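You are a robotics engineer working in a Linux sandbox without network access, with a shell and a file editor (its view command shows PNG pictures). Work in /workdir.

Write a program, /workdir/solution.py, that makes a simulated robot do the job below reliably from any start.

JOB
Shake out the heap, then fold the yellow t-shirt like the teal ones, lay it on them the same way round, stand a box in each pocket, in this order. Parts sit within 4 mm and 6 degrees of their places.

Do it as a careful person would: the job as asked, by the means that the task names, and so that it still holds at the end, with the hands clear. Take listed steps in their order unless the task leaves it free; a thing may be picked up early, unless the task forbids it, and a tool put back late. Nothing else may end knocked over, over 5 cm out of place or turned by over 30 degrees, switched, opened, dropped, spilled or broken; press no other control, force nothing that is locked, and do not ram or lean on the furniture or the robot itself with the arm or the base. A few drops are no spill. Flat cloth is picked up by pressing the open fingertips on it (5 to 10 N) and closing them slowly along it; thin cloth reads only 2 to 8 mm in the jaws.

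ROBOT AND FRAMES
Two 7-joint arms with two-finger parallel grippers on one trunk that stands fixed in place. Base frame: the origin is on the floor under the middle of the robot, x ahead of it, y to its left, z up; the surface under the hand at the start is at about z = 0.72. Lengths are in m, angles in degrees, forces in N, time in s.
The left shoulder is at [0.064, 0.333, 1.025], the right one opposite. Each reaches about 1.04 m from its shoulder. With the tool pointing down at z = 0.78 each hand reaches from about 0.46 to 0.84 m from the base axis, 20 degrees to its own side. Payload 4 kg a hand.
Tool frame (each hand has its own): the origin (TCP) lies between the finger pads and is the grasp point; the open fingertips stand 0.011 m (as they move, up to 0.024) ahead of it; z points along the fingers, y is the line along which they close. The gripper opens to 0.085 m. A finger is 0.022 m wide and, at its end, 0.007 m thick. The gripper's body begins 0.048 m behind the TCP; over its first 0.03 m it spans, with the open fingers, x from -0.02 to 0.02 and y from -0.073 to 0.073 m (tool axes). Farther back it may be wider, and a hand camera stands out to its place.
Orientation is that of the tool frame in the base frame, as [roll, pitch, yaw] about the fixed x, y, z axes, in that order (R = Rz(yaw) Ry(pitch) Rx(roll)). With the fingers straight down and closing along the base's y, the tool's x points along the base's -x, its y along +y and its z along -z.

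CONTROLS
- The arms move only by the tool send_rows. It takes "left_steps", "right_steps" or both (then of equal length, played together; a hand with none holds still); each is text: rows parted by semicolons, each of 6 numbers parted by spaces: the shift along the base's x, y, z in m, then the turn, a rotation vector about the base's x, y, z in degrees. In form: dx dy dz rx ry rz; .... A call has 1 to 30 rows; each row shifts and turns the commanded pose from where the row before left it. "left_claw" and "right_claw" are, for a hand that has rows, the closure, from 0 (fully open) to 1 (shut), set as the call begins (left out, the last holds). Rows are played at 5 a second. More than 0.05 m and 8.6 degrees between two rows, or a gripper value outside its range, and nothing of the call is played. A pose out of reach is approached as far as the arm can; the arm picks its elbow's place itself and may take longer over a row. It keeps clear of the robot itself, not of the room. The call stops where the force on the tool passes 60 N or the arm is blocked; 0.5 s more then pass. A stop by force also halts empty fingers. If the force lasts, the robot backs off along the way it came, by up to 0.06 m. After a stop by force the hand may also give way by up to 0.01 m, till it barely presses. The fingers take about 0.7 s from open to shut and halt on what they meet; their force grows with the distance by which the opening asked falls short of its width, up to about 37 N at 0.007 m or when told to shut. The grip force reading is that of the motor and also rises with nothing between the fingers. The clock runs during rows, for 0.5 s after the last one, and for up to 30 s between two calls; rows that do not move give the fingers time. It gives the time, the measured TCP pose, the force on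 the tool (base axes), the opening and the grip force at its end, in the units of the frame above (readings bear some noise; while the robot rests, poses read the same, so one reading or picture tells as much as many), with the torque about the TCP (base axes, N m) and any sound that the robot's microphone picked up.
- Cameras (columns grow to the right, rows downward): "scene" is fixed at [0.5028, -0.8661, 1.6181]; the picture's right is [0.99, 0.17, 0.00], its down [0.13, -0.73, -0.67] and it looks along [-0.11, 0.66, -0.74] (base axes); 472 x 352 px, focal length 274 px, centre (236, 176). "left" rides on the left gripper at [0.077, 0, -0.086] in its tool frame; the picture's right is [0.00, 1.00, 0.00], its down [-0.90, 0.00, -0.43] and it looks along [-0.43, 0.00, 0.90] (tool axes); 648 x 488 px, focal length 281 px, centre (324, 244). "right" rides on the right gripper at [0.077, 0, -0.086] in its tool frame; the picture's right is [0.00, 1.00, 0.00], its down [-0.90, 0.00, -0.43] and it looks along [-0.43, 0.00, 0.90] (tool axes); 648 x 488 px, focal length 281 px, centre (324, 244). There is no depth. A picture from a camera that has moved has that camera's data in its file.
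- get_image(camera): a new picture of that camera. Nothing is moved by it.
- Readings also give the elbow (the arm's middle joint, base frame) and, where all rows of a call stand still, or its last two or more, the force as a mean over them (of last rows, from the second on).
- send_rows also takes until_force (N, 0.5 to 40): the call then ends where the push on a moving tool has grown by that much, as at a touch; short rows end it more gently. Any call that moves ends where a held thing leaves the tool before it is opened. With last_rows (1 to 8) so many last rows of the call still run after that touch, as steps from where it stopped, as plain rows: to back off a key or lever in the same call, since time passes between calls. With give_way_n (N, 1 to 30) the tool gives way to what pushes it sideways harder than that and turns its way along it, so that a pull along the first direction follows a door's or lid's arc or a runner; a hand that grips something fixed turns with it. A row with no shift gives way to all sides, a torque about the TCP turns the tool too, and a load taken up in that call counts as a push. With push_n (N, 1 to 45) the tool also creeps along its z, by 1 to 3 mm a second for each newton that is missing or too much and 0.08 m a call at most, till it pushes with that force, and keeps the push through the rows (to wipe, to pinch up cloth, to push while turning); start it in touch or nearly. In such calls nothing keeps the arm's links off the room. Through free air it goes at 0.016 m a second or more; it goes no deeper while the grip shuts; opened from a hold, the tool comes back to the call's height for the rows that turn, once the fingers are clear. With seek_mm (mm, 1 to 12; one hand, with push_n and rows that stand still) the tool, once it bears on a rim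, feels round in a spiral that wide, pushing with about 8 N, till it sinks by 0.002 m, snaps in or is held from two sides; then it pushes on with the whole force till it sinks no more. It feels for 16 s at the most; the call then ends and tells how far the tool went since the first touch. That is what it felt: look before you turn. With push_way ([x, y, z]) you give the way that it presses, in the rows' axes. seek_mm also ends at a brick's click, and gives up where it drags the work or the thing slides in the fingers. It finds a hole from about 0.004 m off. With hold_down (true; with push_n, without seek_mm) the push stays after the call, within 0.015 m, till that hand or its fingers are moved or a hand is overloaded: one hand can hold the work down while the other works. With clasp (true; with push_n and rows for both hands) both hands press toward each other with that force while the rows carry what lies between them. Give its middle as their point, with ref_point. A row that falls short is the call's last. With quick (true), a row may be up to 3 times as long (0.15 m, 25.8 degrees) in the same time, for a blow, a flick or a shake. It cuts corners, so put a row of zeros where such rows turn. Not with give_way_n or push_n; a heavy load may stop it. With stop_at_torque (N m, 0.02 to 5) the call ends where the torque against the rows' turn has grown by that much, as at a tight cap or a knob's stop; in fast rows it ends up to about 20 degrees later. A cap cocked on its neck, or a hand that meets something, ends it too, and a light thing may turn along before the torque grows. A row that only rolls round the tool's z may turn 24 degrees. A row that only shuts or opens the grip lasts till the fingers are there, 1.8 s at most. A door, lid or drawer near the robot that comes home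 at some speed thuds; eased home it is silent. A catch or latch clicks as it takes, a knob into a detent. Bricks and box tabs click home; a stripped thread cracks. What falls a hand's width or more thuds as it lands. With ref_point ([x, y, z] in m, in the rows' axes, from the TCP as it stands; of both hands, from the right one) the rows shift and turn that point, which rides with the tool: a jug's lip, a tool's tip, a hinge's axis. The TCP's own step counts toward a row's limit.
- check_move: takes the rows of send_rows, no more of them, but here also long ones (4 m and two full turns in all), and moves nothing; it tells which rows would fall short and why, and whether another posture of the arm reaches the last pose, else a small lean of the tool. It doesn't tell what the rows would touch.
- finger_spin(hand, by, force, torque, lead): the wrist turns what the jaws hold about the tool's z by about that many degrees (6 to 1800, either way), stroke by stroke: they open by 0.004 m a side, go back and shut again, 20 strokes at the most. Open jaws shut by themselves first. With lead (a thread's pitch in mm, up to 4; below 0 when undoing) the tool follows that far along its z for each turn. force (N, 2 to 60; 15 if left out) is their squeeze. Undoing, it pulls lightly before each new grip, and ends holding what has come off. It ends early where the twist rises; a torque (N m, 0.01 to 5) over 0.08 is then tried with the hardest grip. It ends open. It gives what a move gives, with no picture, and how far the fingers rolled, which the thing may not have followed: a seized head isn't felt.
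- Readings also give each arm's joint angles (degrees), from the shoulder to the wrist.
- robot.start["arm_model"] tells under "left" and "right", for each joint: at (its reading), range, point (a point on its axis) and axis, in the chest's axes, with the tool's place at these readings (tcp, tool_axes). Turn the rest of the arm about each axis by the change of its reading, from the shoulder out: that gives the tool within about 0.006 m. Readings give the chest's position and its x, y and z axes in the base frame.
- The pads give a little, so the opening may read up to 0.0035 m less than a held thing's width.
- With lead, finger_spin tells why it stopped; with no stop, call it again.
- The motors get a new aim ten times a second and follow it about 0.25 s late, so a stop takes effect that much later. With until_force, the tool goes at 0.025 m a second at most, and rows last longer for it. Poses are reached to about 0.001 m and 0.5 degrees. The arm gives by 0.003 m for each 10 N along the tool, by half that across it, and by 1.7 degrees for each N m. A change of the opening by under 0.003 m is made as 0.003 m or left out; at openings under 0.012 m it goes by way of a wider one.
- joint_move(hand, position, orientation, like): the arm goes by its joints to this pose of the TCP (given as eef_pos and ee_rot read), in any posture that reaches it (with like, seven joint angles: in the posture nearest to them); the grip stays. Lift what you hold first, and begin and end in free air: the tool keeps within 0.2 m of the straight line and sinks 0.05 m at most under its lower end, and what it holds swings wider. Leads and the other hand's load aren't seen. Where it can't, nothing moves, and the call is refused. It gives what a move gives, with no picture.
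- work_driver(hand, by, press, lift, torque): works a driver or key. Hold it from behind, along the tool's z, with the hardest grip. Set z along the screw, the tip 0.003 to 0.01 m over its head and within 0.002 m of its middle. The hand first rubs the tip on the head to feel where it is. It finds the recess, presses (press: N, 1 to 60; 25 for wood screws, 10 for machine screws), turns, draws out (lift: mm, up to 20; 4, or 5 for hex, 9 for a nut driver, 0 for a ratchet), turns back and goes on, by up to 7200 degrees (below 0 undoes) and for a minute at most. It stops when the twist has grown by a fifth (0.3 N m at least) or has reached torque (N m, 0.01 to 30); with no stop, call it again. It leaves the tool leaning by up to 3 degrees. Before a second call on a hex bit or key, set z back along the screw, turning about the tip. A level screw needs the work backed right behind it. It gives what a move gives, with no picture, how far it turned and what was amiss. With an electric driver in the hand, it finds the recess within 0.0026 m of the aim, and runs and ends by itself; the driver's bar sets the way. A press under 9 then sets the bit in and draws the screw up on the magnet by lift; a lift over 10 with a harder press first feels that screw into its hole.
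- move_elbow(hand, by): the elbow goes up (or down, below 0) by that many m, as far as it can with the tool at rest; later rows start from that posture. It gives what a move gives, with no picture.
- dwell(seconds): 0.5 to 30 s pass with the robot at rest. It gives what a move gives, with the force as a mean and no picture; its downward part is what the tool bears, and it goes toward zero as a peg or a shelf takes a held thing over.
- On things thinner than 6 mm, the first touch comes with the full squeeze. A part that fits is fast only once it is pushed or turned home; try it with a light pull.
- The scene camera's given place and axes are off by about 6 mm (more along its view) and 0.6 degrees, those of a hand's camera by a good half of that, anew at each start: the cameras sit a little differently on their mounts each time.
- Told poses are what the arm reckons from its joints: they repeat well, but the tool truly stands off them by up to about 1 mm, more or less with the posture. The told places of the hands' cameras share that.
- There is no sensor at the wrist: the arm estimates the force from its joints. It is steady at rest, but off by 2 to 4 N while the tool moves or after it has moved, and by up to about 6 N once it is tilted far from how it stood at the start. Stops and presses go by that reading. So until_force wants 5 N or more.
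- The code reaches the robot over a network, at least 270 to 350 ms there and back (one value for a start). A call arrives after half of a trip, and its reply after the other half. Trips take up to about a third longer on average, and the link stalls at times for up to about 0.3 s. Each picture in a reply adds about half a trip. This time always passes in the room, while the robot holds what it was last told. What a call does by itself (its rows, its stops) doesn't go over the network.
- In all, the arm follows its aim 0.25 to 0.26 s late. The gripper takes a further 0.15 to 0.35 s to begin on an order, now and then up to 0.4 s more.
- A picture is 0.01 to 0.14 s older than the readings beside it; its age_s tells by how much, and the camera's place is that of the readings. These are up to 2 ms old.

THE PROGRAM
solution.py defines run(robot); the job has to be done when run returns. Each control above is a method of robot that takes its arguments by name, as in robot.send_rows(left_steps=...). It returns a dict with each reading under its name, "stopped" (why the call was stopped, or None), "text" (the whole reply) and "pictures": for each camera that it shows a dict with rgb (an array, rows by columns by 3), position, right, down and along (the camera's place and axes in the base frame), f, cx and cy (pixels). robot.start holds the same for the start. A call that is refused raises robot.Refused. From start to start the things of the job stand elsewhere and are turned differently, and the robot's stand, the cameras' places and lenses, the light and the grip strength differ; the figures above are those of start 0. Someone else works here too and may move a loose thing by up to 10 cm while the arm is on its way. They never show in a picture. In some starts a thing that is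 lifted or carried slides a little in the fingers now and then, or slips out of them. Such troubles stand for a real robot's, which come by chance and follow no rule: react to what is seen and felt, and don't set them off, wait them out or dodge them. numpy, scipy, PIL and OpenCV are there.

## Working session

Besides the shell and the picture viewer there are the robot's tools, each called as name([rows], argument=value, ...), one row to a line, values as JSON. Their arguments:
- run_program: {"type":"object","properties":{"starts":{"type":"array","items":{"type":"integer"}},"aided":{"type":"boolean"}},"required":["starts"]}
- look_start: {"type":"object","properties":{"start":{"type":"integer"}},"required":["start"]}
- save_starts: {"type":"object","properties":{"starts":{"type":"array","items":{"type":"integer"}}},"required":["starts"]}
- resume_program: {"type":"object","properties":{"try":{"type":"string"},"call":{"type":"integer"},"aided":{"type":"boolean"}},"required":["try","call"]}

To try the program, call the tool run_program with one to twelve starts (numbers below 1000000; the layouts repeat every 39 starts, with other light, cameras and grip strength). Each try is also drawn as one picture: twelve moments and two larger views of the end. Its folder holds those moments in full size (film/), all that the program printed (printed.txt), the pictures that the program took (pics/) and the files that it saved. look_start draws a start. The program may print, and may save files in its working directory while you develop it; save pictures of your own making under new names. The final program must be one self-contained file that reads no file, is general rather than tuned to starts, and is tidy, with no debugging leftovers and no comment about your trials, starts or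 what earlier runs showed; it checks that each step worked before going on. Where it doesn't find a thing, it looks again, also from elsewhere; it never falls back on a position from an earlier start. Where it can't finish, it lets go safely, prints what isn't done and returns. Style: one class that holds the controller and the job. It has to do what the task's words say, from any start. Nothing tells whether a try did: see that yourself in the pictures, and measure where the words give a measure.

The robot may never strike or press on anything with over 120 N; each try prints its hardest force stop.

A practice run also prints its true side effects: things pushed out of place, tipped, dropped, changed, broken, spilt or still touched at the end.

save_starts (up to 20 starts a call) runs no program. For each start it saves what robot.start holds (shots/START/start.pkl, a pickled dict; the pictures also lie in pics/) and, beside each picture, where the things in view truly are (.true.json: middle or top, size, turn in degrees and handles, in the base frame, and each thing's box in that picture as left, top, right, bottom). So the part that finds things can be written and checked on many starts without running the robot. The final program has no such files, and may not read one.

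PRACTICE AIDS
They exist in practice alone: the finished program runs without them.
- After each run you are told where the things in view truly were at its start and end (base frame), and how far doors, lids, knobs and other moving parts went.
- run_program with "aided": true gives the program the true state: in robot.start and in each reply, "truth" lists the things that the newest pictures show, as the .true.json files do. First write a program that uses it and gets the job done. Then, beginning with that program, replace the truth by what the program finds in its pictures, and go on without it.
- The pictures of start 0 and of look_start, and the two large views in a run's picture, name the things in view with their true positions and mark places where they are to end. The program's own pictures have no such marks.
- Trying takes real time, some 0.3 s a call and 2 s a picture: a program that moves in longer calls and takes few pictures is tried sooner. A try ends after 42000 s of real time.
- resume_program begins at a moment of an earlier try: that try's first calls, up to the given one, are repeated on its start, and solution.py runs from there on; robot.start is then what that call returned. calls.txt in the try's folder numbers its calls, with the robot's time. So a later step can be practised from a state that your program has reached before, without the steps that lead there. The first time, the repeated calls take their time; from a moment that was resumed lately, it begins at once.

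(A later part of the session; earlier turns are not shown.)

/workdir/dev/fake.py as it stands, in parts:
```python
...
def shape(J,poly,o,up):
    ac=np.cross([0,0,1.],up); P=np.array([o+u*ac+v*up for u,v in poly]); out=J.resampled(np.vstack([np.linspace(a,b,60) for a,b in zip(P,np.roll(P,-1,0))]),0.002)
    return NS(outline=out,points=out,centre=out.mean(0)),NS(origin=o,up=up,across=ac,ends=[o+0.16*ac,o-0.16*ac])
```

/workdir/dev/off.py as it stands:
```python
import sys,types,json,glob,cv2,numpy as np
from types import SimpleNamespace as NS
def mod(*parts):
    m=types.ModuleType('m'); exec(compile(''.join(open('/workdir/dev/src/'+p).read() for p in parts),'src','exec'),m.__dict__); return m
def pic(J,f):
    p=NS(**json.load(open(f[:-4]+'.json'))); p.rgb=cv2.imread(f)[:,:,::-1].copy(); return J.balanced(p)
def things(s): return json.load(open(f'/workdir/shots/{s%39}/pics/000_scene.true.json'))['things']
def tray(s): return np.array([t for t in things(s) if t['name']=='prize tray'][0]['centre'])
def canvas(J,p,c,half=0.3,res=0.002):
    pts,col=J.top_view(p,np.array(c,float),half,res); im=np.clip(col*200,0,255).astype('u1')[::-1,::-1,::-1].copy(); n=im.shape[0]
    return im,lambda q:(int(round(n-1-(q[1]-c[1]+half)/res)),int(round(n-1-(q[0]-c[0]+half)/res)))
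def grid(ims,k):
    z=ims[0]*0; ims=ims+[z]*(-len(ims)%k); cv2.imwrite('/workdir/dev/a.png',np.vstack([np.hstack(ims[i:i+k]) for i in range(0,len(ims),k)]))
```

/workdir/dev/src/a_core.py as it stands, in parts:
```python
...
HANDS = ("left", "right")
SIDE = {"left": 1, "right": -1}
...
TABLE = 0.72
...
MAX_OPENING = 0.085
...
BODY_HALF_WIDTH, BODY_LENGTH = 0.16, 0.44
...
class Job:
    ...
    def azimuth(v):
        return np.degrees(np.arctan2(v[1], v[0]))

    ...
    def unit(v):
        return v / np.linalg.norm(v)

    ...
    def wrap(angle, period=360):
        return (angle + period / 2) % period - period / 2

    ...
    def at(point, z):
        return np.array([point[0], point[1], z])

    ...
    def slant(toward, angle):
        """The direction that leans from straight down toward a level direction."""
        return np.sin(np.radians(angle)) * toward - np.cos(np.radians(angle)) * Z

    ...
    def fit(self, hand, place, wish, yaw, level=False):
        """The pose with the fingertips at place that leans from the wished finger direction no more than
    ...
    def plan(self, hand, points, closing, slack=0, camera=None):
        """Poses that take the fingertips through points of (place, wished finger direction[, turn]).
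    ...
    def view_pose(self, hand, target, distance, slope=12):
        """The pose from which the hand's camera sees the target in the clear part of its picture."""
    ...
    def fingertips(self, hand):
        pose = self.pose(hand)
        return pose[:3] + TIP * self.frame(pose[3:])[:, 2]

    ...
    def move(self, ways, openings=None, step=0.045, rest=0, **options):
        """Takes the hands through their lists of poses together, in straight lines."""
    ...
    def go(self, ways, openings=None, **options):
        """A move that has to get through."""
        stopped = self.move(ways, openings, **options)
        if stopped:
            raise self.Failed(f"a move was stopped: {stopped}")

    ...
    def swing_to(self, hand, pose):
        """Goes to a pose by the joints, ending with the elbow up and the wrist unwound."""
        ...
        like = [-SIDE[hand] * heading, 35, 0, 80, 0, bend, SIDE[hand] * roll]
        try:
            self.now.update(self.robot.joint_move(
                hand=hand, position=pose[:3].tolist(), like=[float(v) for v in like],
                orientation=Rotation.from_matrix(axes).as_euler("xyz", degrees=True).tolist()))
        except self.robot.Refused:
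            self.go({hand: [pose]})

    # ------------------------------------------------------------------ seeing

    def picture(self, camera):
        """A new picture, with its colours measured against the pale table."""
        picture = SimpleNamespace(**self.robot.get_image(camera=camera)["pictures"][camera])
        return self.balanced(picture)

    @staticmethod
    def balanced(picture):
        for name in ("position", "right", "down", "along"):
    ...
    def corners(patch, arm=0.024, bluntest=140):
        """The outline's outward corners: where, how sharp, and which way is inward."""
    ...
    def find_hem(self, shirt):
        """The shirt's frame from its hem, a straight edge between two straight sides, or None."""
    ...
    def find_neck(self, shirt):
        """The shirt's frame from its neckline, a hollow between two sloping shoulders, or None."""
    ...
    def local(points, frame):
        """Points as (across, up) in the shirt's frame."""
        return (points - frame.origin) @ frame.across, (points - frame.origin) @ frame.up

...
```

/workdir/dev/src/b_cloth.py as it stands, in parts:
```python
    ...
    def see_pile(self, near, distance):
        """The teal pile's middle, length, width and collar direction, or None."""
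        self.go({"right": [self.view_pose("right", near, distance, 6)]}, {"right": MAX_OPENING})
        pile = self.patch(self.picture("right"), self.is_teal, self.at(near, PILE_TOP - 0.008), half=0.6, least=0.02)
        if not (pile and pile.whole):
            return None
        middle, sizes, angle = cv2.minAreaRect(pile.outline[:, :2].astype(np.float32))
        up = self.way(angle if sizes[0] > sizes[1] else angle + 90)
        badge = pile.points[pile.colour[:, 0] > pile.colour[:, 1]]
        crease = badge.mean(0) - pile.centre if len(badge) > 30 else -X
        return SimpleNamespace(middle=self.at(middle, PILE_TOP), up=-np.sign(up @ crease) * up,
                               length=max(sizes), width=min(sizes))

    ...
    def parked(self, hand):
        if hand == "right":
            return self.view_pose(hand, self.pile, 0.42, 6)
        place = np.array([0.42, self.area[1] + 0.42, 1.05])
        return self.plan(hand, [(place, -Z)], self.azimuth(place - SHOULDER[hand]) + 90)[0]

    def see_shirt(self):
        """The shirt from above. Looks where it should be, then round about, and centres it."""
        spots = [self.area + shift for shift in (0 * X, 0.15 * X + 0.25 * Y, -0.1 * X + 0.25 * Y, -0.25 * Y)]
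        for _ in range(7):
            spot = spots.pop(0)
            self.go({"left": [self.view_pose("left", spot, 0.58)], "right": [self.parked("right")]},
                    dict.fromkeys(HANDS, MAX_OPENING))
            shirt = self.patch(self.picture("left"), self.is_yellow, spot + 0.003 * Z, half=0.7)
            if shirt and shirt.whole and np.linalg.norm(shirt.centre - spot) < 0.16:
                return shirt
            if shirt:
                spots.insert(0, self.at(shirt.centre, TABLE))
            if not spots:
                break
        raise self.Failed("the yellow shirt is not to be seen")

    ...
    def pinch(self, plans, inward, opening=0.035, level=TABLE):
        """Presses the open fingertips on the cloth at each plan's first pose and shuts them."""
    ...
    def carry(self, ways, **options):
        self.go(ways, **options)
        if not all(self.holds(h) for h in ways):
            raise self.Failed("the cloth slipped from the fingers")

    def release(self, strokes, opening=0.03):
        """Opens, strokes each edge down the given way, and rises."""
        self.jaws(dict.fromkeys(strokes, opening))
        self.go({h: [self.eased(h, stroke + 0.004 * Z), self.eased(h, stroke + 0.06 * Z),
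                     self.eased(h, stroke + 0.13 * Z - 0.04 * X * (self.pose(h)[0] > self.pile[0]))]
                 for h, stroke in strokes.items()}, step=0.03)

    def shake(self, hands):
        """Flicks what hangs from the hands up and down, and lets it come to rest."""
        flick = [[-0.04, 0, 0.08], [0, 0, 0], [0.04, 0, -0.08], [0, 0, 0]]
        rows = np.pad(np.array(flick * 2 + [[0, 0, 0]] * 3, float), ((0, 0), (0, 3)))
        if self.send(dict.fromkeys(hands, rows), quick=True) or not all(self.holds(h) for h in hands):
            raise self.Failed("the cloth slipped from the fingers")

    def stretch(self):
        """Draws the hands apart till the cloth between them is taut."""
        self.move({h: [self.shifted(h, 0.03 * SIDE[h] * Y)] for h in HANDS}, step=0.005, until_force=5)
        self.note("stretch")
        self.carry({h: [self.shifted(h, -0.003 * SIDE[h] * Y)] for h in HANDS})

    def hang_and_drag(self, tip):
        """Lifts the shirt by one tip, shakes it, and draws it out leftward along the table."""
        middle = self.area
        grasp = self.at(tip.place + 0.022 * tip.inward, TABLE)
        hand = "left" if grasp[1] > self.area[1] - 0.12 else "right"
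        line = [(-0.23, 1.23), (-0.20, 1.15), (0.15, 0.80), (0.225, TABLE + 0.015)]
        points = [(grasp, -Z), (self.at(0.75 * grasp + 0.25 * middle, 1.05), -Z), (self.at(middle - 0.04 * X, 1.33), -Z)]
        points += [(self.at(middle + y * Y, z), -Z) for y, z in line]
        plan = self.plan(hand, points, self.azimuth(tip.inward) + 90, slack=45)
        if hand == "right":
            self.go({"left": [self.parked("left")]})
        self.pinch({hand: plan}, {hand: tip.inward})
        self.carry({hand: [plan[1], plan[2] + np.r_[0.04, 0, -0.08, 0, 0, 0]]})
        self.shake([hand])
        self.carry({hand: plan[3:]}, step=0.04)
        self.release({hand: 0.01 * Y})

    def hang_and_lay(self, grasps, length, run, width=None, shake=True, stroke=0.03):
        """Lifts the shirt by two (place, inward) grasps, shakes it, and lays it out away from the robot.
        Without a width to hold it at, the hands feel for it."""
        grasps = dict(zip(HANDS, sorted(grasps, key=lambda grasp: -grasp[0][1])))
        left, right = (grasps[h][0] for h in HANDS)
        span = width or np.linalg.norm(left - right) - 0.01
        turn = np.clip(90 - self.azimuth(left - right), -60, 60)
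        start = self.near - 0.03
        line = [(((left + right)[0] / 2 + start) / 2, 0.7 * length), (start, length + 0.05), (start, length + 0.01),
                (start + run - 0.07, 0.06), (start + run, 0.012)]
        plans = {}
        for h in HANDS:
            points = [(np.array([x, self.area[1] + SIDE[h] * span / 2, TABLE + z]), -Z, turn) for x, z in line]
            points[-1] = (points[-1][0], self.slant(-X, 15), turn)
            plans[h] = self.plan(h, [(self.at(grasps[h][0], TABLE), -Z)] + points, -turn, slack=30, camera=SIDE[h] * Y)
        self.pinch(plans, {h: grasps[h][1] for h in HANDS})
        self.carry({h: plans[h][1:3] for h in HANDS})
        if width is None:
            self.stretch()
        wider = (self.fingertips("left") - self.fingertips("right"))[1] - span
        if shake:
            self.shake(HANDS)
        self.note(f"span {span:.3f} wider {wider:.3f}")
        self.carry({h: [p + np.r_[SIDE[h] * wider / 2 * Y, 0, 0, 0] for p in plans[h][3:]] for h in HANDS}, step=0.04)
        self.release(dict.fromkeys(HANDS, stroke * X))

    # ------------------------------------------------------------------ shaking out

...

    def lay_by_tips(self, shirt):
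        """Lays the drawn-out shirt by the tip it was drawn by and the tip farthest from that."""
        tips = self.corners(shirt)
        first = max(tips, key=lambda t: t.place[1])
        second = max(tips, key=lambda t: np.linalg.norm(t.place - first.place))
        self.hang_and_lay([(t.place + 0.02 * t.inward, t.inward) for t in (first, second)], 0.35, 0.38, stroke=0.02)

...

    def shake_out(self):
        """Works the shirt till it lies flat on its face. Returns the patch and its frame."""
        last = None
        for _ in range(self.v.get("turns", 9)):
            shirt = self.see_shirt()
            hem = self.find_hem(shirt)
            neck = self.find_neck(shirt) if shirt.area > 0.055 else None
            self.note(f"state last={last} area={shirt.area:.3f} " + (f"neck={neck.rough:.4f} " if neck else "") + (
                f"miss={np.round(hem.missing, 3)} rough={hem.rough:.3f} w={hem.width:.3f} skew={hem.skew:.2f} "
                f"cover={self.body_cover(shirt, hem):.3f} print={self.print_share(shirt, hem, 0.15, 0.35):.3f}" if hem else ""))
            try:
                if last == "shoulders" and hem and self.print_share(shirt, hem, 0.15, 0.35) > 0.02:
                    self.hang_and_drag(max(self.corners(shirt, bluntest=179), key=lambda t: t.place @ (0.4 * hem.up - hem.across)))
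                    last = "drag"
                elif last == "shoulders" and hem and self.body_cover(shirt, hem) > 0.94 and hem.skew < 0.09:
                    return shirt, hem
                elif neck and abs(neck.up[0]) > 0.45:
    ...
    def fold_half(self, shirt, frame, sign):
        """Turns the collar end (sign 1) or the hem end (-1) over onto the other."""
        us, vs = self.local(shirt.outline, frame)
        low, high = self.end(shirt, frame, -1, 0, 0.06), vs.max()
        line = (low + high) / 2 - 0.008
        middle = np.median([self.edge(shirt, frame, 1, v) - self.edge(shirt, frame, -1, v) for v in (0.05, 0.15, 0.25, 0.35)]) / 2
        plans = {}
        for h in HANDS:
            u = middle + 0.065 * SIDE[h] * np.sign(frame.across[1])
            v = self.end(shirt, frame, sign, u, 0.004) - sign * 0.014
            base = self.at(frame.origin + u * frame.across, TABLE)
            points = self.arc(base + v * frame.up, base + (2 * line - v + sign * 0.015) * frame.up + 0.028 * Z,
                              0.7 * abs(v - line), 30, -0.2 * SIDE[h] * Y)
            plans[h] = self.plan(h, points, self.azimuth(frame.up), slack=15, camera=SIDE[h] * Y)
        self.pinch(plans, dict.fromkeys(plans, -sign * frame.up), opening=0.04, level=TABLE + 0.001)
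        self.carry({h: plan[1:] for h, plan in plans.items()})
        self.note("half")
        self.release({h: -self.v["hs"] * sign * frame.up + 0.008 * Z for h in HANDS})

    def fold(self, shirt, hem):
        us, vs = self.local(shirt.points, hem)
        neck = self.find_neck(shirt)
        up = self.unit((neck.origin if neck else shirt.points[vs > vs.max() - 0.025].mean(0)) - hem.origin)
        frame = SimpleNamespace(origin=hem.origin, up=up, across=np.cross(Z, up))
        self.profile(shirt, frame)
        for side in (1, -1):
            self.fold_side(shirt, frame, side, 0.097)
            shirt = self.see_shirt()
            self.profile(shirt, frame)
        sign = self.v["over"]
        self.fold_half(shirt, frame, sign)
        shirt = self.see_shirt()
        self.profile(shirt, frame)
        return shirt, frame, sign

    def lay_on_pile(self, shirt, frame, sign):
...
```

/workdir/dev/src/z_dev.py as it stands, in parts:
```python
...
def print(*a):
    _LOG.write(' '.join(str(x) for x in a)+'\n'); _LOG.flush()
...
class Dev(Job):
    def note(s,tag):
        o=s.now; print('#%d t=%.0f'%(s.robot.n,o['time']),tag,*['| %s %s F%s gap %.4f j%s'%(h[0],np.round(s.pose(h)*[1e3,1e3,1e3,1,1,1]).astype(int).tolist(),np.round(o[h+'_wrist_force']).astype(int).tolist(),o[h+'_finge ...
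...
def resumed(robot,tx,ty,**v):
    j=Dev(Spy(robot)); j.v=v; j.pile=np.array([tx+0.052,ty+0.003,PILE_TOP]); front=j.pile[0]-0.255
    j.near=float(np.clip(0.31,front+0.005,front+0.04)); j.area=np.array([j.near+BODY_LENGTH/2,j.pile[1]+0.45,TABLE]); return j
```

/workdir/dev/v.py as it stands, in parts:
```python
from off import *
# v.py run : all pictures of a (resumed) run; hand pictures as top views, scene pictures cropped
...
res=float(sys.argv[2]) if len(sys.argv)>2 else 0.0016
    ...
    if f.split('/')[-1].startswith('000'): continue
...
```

resume_program(try="011_start14", call=25, aided=true)

```text
start 14: the program ran to its end; ended at 117 s after 20 calls; force stops 0; side effects: none; picture: runs/014_start14/film.png
truly, at the start (base frame, m): yellow t-shirt middle [0.763, 0.504, 0.752], its own corners (two of the hem, then the upper outer ends) [[0.784, 0.427, 0.721], [0.762, 0.496, 0.721], [0.849, 0.573, 0.721], [0.7, 0.434, 0.721]], the middle of its top edge [0.768, 0.591, 0.725], 21% lying open; wafer cube box middle [0.346, -0.555, 0.757], turned 138.0 degrees; wafer cube box middle [0.418, -0.533, 0.757], turned -78.0 degrees; wafer cube box middle [0.554, -0.573, 0.757], turned -93.0 degrees; wafer cube box middle [0.576, -0.494, 0.757], turned 90.0 degrees; wafer cube box middle [0.638, -0.525, 0.757], turned -90.0 degrees; cubes board middle [0.5, -0.525, 0.723], turned -90.0 degrees; folded teal t-shirt middle [0.567, -0.328, 0.755], turned -90.0 degrees; prize tray middle [0.51, -0.33, 0.733], turned -90.0 degrees; folded teal t-shirt middle [0.57, -0.332, 0.734], turned -90.0 degrees
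truly, at the end (base frame, m): yellow t-shirt middle [0.616, 0.102, 0.726], its own corners (two of the hem, then the upper outer ends) [[0.435, -0.066, 0.722], [0.418, 0.243, 0.733], [0.68, 0.337, 0.728], [0.692, -0.139, 0.726]], the middle of its top edge [0.753, 0.107, 0.722], 75% lying open; wafer cube box middle [0.346, -0.555, 0.757], turned 138.0 degrees; wafer cube box middle [0.418, -0.533, 0.757], turned -78.0 degrees; wafer cube box middle [0.554, -0.573, 0.757], turned -93.0 degrees; wafer cube box middle [0.576, -0.494, 0.757], turned 90.0 degrees; wafer cube box middle [0.638, -0.525, 0.757], turned -90.0 degrees; folded teal t-shirt middle [0.567, -0.328, 0.755], turned -90.0 degrees; prize tray middle [0.51, -0.33, 0.733], turned -90.0 degrees; folded teal t-shirt middle [0.57, -0.332, 0.734], turned -90.0 degrees; near empty carton flap middle [0.829, -0.235, 1.004], turned to 212.0 degrees (shut 0.0, open 190.0); cubes board middle [0.5, -0.525, 0.723], turned -90.0 degrees
truly, parts that move: barcode reader clear key slides from 0 (shut) to 2 (open) mm: -0 at the start, -0 to -0 on the way, -0 at the end; barcode reader power key slides from 0 (shut) to 2 (open) mm: -0 at the start, -0 to -0 on the way, -0 at the end; near empty carton flap turns from 0 (shut) to 190 (open) degrees: 212 at the start, 212 to 212 on the way, 212 at the end
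```

```bash
cd /workdir/dev; python3 v.py 014; cut -c1-220 ../runs/014_start14/log.txt
```

```text
  #3 pic scene open 0.64 top 0.752 neck [0.598, 0.119, 0.722] own [[0.319, -0.026, 0.722], [0.332, 0.28, 0.733], [0.523, 0.355, 0.737], [0.525, -0.135, 0.73]]
#4 t=85 pushed | l [651, 356, 755, -90, 0, 0] F[1, -1, 0] gap 0.0035 j[-6, 6, -92, 52] | r [652, -114, 756, 90, 0, 0] F[1, 0, 1] gap 0.0040 j[9, -9, -105, 58]
  #8 pic left open 0.75 top 0.745 neck [0.736, 0.104, 0.722] own [[0.405, -0.043, 0.722], [0.413, 0.265, 0.733], [0.659, 0.338, 0.735], [0.654, -0.138, 0.728]]
neck [0.74255931 0.10886557 0.723     ]
#9 t=98 press | l [698, 232, 745, -90, 0, 0] F[0, 1, 2] gap 0.0352 j[-8, 8, -103, 60] | r [688, -7, 748, 90, 0, 0] F[2, -2, 7] gap 0.0352 j[14, -14, -113, 75]
  #11 !! [] stopped in row 2 (right hand): the held thing left the tool; the commanded pose is now the measured one [6, 63, -8, 57, 8, 61, -103] [30, 73, 14, 33, -14, 75, -112]
#11 t=101 pinched | l [698, 232, 755, -90, 0, 0] F[2, 0, 0] gap 0.0032 j[-8, 8, -103, 61] | r [687, -8, 756, 90, 0, 0] F[1, -2, 0] gap 0.0000 j[14, -14, -112, 75]
#13 t=104 press | l [697, 232, 756, -90, 0, 0] F[1, 0, -1] gap 0.0032 j[-8, 8, -103, 61] | r [682, -4, 749, 90, 0, 0] F[0, -2, 8] gap 0.0352 j[14, -14, -113, 73]
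#15 t=108 pinched | l [698, 232, 755, -90, 0, 0] F[1, 0, 0] gap 0.0032 j[-8, 8, -103, 61] | r [681, -5, 755, 90, 0, 0] F[0, -1, 0] gap 0.0040 j[14, -14, -113, 74]
#16 t=109 drawn | l [699, 229, 759, -90, -9, 0] F[1, 0, 0] gap 0.0032 j[-8, 6, -101, 81] | r [697, -14, 760, 90, 3, 9] F[0, -2, 0] gap 0.0040 j[9, -18, -107, 75]
  #20 pic left open 0.75 top 0.746 neck [0.753, 0.107, 0.722] own [[0.435, -0.066, 0.722], [0.418, 0.243, 0.733], [0.68, 0.337, 0.728], [0.692, -0.139, 0.726]]
```

View /workdir/dev/a.png

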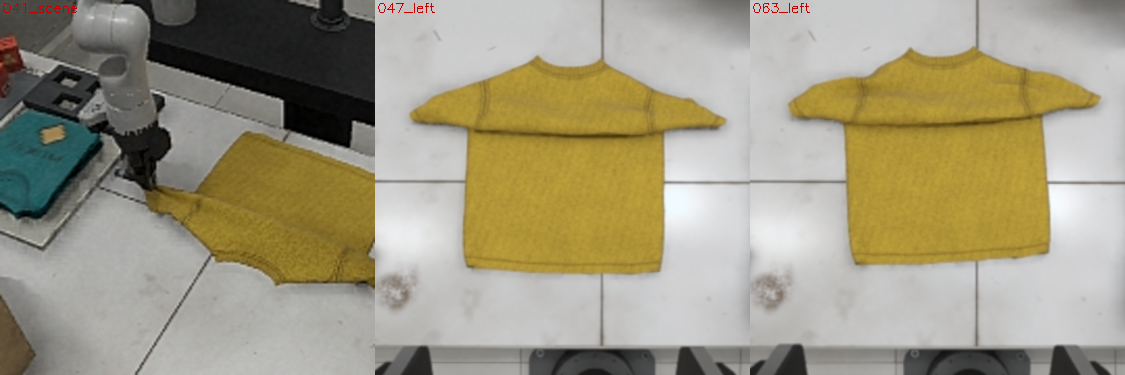

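```bash
cd /workdir/dev
python3 - <<'E'
b=open('src/b_cloth.py').read()
def cut(s,a,z): i=s.index(a); return s[:i],s[s.index(z,i):]
h,t=cut(b,'    def hang_and_lay(','    # ------------------------------------------------------------------ shaking out')
b=h+'''    def hang(self, grasps, height, width=None):
        """Lifts the shirt by two (place, inward) grasps at the table's near side, and shakes it.
        Without a width to hold it at, the hands feel for it."""
        grasps = dict(zip(HANDS, sorted(grasps, key=lambda grasp: -grasp[0][1])))
        left, right = (grasps[h][0] for h in HANDS)
        span = width or np.linalg.norm(left - right) - 0.01
        turn = np.clip(90 - self.azimuth(left - right), -60, 60)
        line = [((left + right)[0] / 4 + self.near / 2, 0.65 * height), (self.near - 0.02, height)]
        plans = {}
        for h in HANDS:
            points = [(np.array([x, self.area[1] + SIDE[h] * span / 2, TABLE + z]), -Z, turn) for x, z in line]
            plans[h] = self.plan(h, [(self.at(grasps[h][0], TABLE), -Z)] + points, -turn, slack=30, camera=SIDE[h] * Y)
        self.pinch(plans, {h: grasps[h][1] for h in HANDS})
        self.carry({h: plans[h][1:] for h in HANDS})
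        if width is None:
            self.stretch()
        self.shake(HANDS)
        self.note("hanging")

    def lay(self, line, step=0.04):
        """Takes both hands along a line of (x from the near side, height over the table)."""
        self.carry({h: [self.fit(h, np.array([self.near + x, self.fingertips(h)[1], TABLE + z]), -Z, self.pose(h)[3])[0]
                        for x, z in line] for h in HANDS}, step=step)

'''+t
h,t=cut(b,'    def lay_by_tips(','    def shake_out(')
b=h+'''    def lay_by_sleeves(self, shirt):
        """Hangs the drawn-out shirt by its two ends and lays it down away from the robot. The hands
        back up as they land, so that the collar, which hangs over, comes to lie outward."""
        tips = self.corners(shirt)
        first = max(tips, key=lambda t: t.place[1])
        second = max(tips, key=lambda t: np.linalg.norm(t.place - first.place))
        self.hang([(t.place + 0.02 * t.inward, t.inward) for t in (first, second)], 0.40)
        self.lay_down()

    def lay_down(self):
        self.lay([(-0.06, 0.33), (0.17, 0.11), (0.24, 0.09)])
        self.lay([(0.24, 0.085), (0.235, 0.06), (0.205, 0.012), (0.25, 0.012)], step=0.025)
        self.release(dict.fromkeys(HANDS, 0 * X))

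    def lay_by_hem(self, hem):
        grasps = []
        for end in hem.ends:
            inward = self.unit(hem.origin - end)
            grasps.append((end + 0.02 * inward + 0.016 * hem.up, self.unit(inward + hem.up)))
        self.hang(grasps, 0.47, width=0.28)
        self.lay([(0.36, 0.47), (0.39, 0.42), (0.08, 0.06), (0.01, 0.012)])
        self.release(dict.fromkeys(HANDS, -0.025 * X))

    def draw_by_shoulders(self, shirt, neck):
        """Draws the shoulders away from the hem, low over the table, till no pleat is left."""
        body = shirt.points[shirt.points[:, 0] < shirt.points[:, 0].min() + 0.15]
        x = max(body[:, 0].min(), self.near - 0.01) + BODY_LENGTH - 0.03
        plans, inward = {}, {}
        for h, i in zip(HANDS, (len(neck.line) - 33, 32)):
            inward[h] = np.cross(Z, self.unit(neck.line[i + 8] - neck.line[i - 8]))
            grasp = self.at(neck.line[i] + 0.016 * inward[h], TABLE)
            goal = np.array([x, body[:, 1].mean() + 0.113 * SIDE[h], TABLE])
            points = [(grasp, -Z), (0.7 * grasp + 0.3 * goal + 0.035 * Z, -Z), (0.1 * grasp + 0.9 * goal + 0.025 * Z, -Z),
                      (goal + 0.012 * Z, self.slant(-X, 15))]
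            plans[h] = self.plan(h, points, 0, slack=30, camera=SIDE[h] * Y)
        self.pinch(plans, inward)
        self.carry({h: plans[h][1:] for h in HANDS}, step=0.025)
        self.note("drawn")
        self.release(dict.fromkeys(HANDS, 0.025 * X))

'''+t
b=b.replace('''            self.go({"left": [self.view_pose("left", spot, 0.58)], "right": [self.parked("right")]},
                    dict.fromkeys(HANDS, MAX_OPENING))
''','''            self.stand({"left": self.view_pose("left", spot, 0.58), "right": self.parked("right")})
''')
b=b.replace('''        self.go({"right": [self.view_pose("right", near, distance, 6)]}, {"right": MAX_OPENING})
        pile =''','''        self.stand({"right": self.view_pose("right", near, distance, 6)})
        pile =''')
b=b.replace('self.go({"left": [self.parked("left")]})','self.stand({"left": self.parked("left")})')
b=b.replace('''        us, vs = self.local(shirt.points, hem)
        neck = self.find_neck(shirt)
        up = self.unit((neck.origin if neck else shirt.points[vs > vs.max() - 0.025].mean(0)) - hem.origin)
''','''        neck = self.find_neck(shirt)
        up = self.unit(neck.origin - hem.origin) if neck else hem.up
''')
b=b.replace("u = middle + 0.065 * SIDE[h]","u = middle + 0.07 * SIDE[h]")
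open('src/b_cloth.py','w').write(b)
a=open('src/a_core.py').read()
a=a.replace('''    # ------------------------------------------------------------------ seeing
''','''    def stand(self, poses):
        """Takes empty hands to poses in free air, and puts right a wrist or an elbow that has turned over."""
        self.move({h: [pose] for h, pose in poses.items()}, dict.fromkeys(poses, MAX_OPENING))
        for h, pose in poses.items():
            joints = self.wrap(np.array(self.now[h + "_joint angles"]))
            if max(abs(joints[[2, 4]])) > 60 or joints[5] < 0 or np.linalg.norm((self.pose(h) - pose)[:3]) > 0.02:
                print("reset", h, joints.round())
                self.swing_to(h, pose)

    # ------------------------------------------------------------------ seeing
''')
open('src/a_core.py','w').write(a)
E
cat > src/x2.py <<'E'
def run(robot):
    j=resumed(robot,0.51,-0.33,over=-1,hs=0.02,crease=1,w=(.06,.024))
    j.lay_down()
    sh=j.see_shirt(); j.draw_by_shoulders(sh,j.find_neck(sh)); sh=j.see_shirt()
    j.lay_on_pile(*j.fold(sh,j.find_hem(sh)))
E
./mk.sh a_core.py b_cloth.py z_dev.py x2.py
```

```text
(no output)
```

resume_program(try="011_start14", call=25, aided=true)

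```text
start 14: the program ran to its end; ended at 228 s after 59 calls; force stops 0; side effects: none; picture: runs/015_start14/film.png
truly, at the start (base frame, m): yellow t-shirt middle [0.763, 0.504, 0.752], its own corners (two of the hem, then the upper outer ends) [[0.784, 0.427, 0.721], [0.762, 0.496, 0.721], [0.849, 0.573, 0.721], [0.7, 0.434, 0.721]], the middle of its top edge [0.768, 0.591, 0.725], 21% lying open; wafer cube box middle [0.346, -0.555, 0.757], turned 138.0 degrees; wafer cube box middle [0.418, -0.533, 0.757], turned -78.0 degrees; wafer cube box middle [0.554, -0.573, 0.757], turned -93.0 degrees; wafer cube box middle [0.576, -0.494, 0.757], turned 90.0 degrees; wafer cube box middle [0.638, -0.525, 0.757], turned -90.0 degrees; cubes board middle [0.5, -0.525, 0.723], turned -90.0 degrees; folded teal t-shirt middle [0.567, -0.328, 0.755], turned -90.0 degrees; prize tray middle [0.51, -0.33, 0.733], turned -90.0 degrees; folded teal t-shirt middle [0.57, -0.332, 0.734], turned -90.0 degrees
truly, at the end (base frame, m): yellow t-shirt middle [0.53, -0.323, 0.781], its own corners (two of the hem, then the upper outer ends) [[0.625, -0.29, 0.778], [0.628, -0.343, 0.771], [0.529, -0.273, 0.78], [0.553, -0.348, 0.778]], the middle of its top edge [0.629, -0.321, 0.769], 24% lying open; wafer cube box middle [0.346, -0.555, 0.757], turned 138.0 degrees; wafer cube box middle [0.418, -0.533, 0.757], turned -78.0 degrees; wafer cube box middle [0.554, -0.573, 0.757], turned -93.0 degrees; wafer cube box middle [0.576, -0.494, 0.757], turned 90.0 degrees; wafer cube box middle [0.638, -0.525, 0.757], turned -90.0 degrees; prize tray middle [0.51, -0.33, 0.733], turned -90.0 degrees; folded teal t-shirt middle [0.567, -0.328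, 0.755], turned -90.0 degrees; folded teal t-shirt middle [0.57, -0.332, 0.734], turned -90.0 degrees; barcode reader power key middle [0.38, 0.512, 0.763], slid to -0.0 (shut 0.0, open 0.002); barcode reader clear key middle [0.366, 0.488, 0.763], slid to -0.0 (shut 0.0, open 0.002); barcode reader middle [0.39, 0.49, 0.742], turned -30.0 degrees; cubes board middle [0.5, -0.525, 0.723], turned -90.0 degrees; orange wafer pack middle [0.402, 0.688, 0.752], turned 3.0 degrees; chocolate wafer pack middle [0.4, 0.69, 0.731], turned -2.0 degrees; strawberry wafer pack middle [0.57, 0.635, 0.731], turned -86.0 degrees
truly, parts that move: barcode reader clear key slides from 0 (shut) to 2 (open) mm: -0 at the start, -0 to -0 on the way, -0 at the end; barcode reader power key slides from 0 (shut) to 2 (open) mm: -0 at the start, -0 to -0 on the way, -0 at the end; near empty carton flap turns from 0 (shut) to 190 (open) degrees: 212 at the start, 212 to 212 on the way, 212 at the end
```

```bash
cd /workdir/dev; python3 v.py 015; grep -v ' pic scene' ../runs/015_start14/log.txt | cut -c1-200 | sed 's/ own.*//'
```

```text
  #6 pic left open 0.73 top 0.746 neck [0.646, 0.106, 0.722]
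#7 t=97 press | l [609, 224, 745, -90, 0, 0] F[1, 0, 3] gap 0.0352 j[-8, 9, -107, 45] | r [600, 2, 748, 90, 0, 0] F[0, -1, 7] gap 0.0352 j[15, -15, -113, 58]
#9 t=100 pinched | l [608, 224, 756, -90, 0, 0] F[1, -1, -1] gap 0.0032 j[-8, 8, -107, 46] | r [599, 1, 754, 90, 0, 0] F[-1, -1, 0] gap 0.0029 j[15, -15, -113, 58]
#10 t=103 drawn | l [732, 237, 758, -90, -6, 6] F[0, 0, 0] gap 0.0032 j[-11, 4, -97, 80] | r [729, 5, 759, 90, -3, 12] F[1, 0, 1] gap 0.0029 j[10, -20, -105, 68]
  #14 pic left open 0.96 top 0.737 neck [0.785, 0.115, 0.722]
#14 t=111 v -0.001 0.426 u+ [156, 158, 158, 156, 156, 156, 201, 237, 230, 176] u- [157, 159, 159, 157, 157, 155, 198, 232, 229, 156]
#15 t=117 press | l [674, 344, 744, -180, 0, 0] F[0, 1, 1] gap 0.0355 j[-13, 14, -7, 55] | r [392, 261, 746, 180, 0, 0] F[1, -2, 4] gap 0.0352 j[-8, 8, -64, 66]
#17 t=120 pinched | l [674, 344, 756, -180, 0, 0] F[0, 0, -2] gap 0.0024 j[-13, 14, -7, 56] | r [392, 260, 756, 180, 0, 0] F[1, -2, -1] gap 0.0029 j[-8, 8, -64, 67]
reset right [-58.   8. -65.  99.  10.  62.  -9.]
  #23 pic left open 0.76 top 0.748 neck [0.781, 0.126, 0.722]
#23 t=134 v -0.007 0.422 u+ [87, 92, 94, 96, 98, 100, 100, 100, 98, 98] u- [155, 157, 157, 154, 153, 149, 193, 225, 234, 163]
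#24 t=139 press | l [392, -25, 745, -180, 0, 0] F[1, 0, 2] gap 0.0352 j[-12, 16, -60, 36] | r [680, -100, 746, -180, 0, 0] F[-1, -2, 3] gap 0.0347 j[-20, 21, -31, 64]
#26 t=146 pinched | l [392, -25, 756, -180, 0, 0] F[1, 0, -1] gap 0.0035 j[-13, 16, -60, 37] | r [679, -101, 756, 180, 0, 0] F[0, -2, 2] gap 0.0029 j[-20, 21, -30, 65]
reset left [ -69.    6. -119.   89.   22.   79.  -51.]
  #32 pic left open 0.52 top 0.756 neck [0.78, 0.117, 0.722]
#32 t=165 v -0.005 0.423 u+ [86, 88, 88, 88, 89, 88, 90, 90, 88, 88] u- [81, 83, 83, 85, 85, 85, 87, 87, 89, 89]
#33 t=170 press | l [374, 194, 747, -90, 0, 12] F[1, 0, 1] gap 0.0400 j[-14, -19, -85, 10] | r [375, 45, 748, 90, 0, 12] F[0, -3, 4] gap 0.0403 j[-2, -20, -116, 21]
#35 t=173 pinched | l [373, 194, 758, -90, 0, 12] F[2, 0, -1] gap 0.0048 j[-13, -19, -85, 12] | r [374, 45, 759, 90, 0, 12] F[-1, -1, 1] gap 0.0045 j[-1, -20, -116, 22]
#36 t=178 half | l [740, 194, 774, -90, -3, 12] F[1, 0, 0] gap 0.0048 j[-4, -9, -94, 76] | r [738, 40, 774, 90, -3, 24] F[0, 0, 0] gap 0.0045 j[-2, -22, -101, 66]
  #40 pic left open 0.27 top 0.758 neck [0.766, 0.113, 0.722]
#40 t=186 v 0.213 0.429 u+ [92, 90, 88, 88, 88] u- [87, 89, 91, 93, 92]
  #42 pic right open 0.27 top 0.758 neck [0.766, 0.113, 0.722]
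#42 t=188 pile namespace(middle=array([ 0.56771636, -0.32836747,  0.766     ]), up=array([0.9999754 , 0.00701361, 0.        ]), length=0.21166376769542694, width=0.17388586699962616)
#44 t=196 press | r [602, 119, 746, 90, 0, 0] F[-1, -2, 6] gap 0.0600 j[17, -17, -124, 73]
#46 t=200 pinched | r [600, 118, 755, 90, 0, 0] F[1, -1, 2] gap 0.0080 j[17, -17, -124, 74]
#52 t=217 laid | r [475, -329, 802, -89, 27, 0] F[0, -1, 3] gap 0.0080 j[-3, -4, 96, -16]
  #57 pic right open 0.24 top 0.815 neck [0.629, -0.321, 0.769]
  #59 pic right open 0.24 top 0.815 neck [0.629, -0.321, 0.769]
#59 t=227 done
```

View /workdir/dev/a.png

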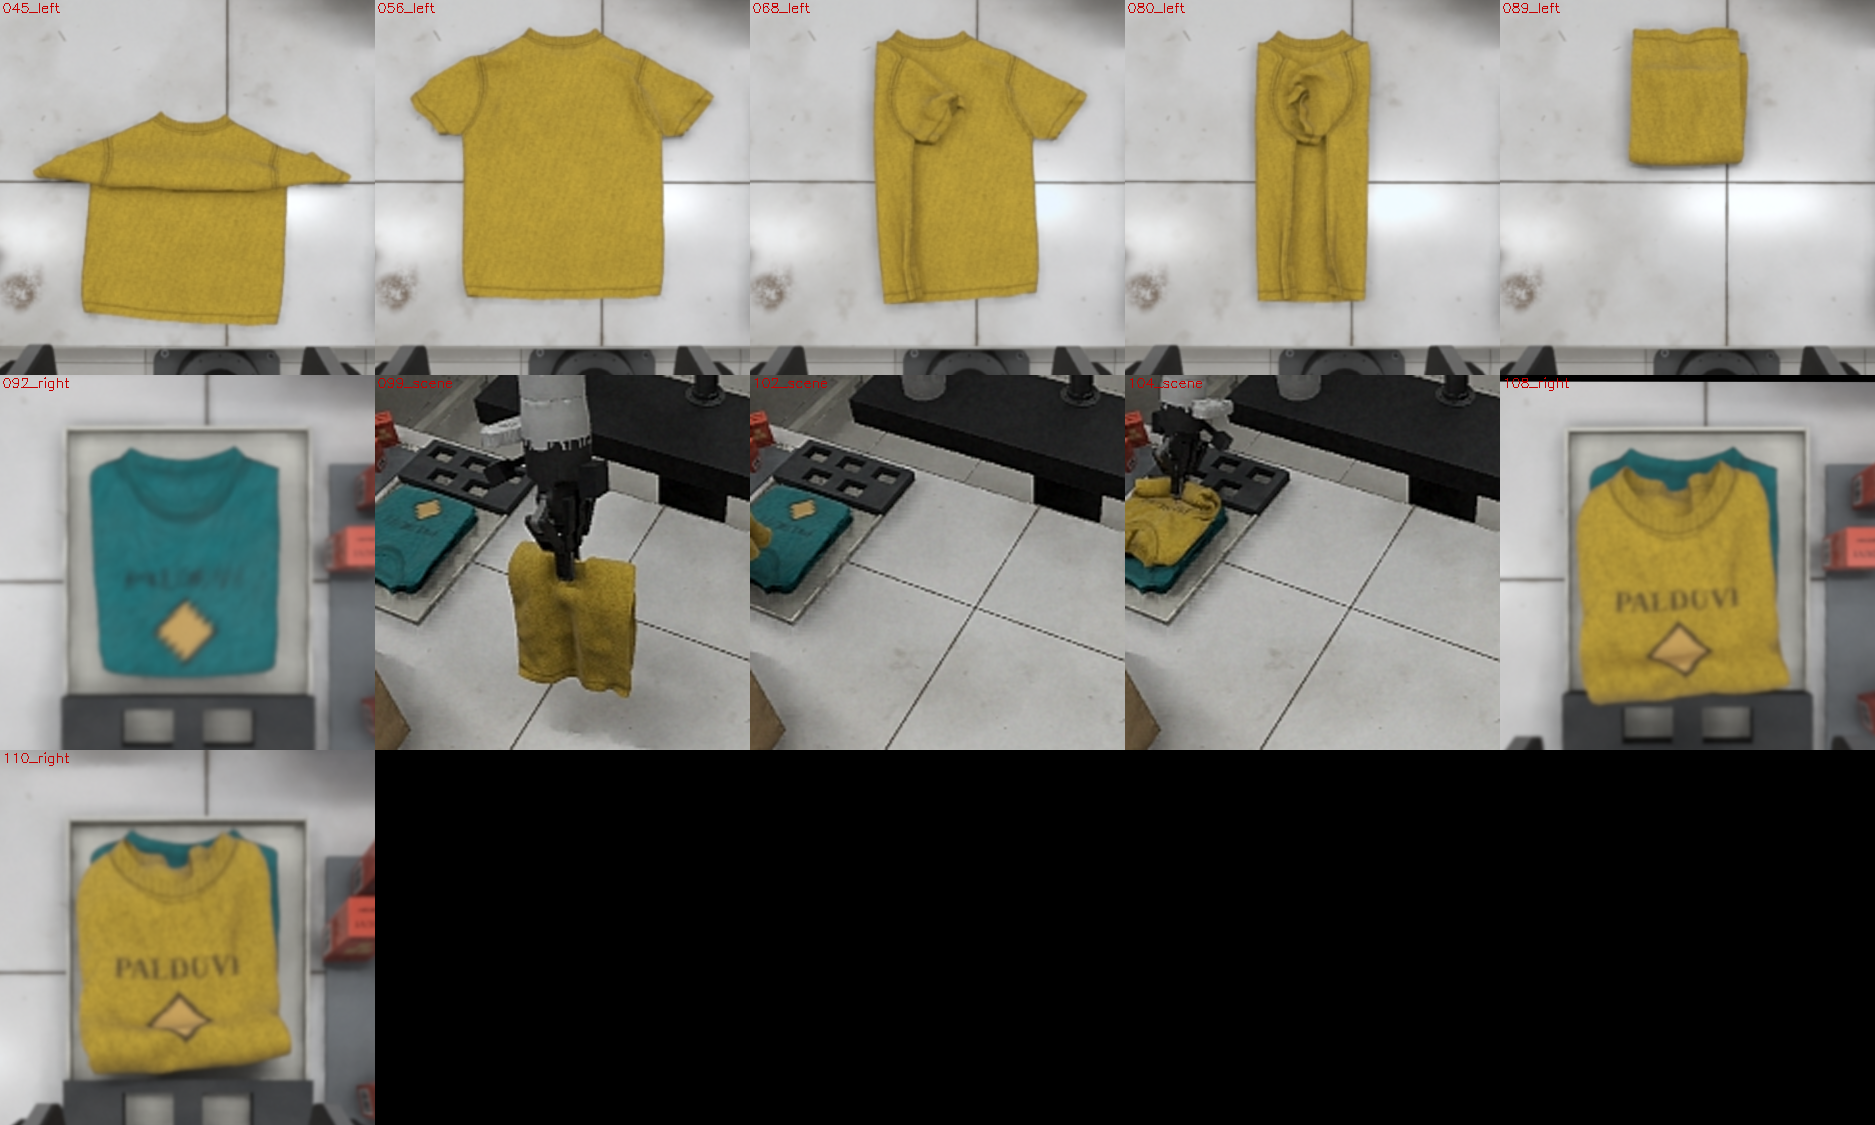

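```bash
cd /workdir/dev; cp -r src src_015
ls ../runs/015_start14/film; sed -n '24,27p;38,40p;64,68p' ../runs/015_start14/calls.txt; python3 -c "
import cv2; im=cv2.imread('../runs/015_start14/film.png'); print(im.shape); h=im.shape[0]; cv2.imwrite('a.png',im[int(h*0.55):])"
```

```text
00_74s.png
01_87s.png
02_97s.png
03_111s.png
04_126s.png
05_134s.png
06_153s.png
07_165s.png
08_188s.png
09_203s.png
10_213s.png
11_228s.png
24 74.0 s send_rows
25 77.3 s send_rows
26 80.7 s send_rows
27 83.1 s send_rows
38 111.3 s send_rows
39 111.6 s get_image
40 117.2 s send_rows
64 186.3 s send_rows
65 186.6 s get_image
66 188.0 s send_rows
67 188.3 s get_image
68 191.6 s send_rows
(1000, 1280, 3)
```

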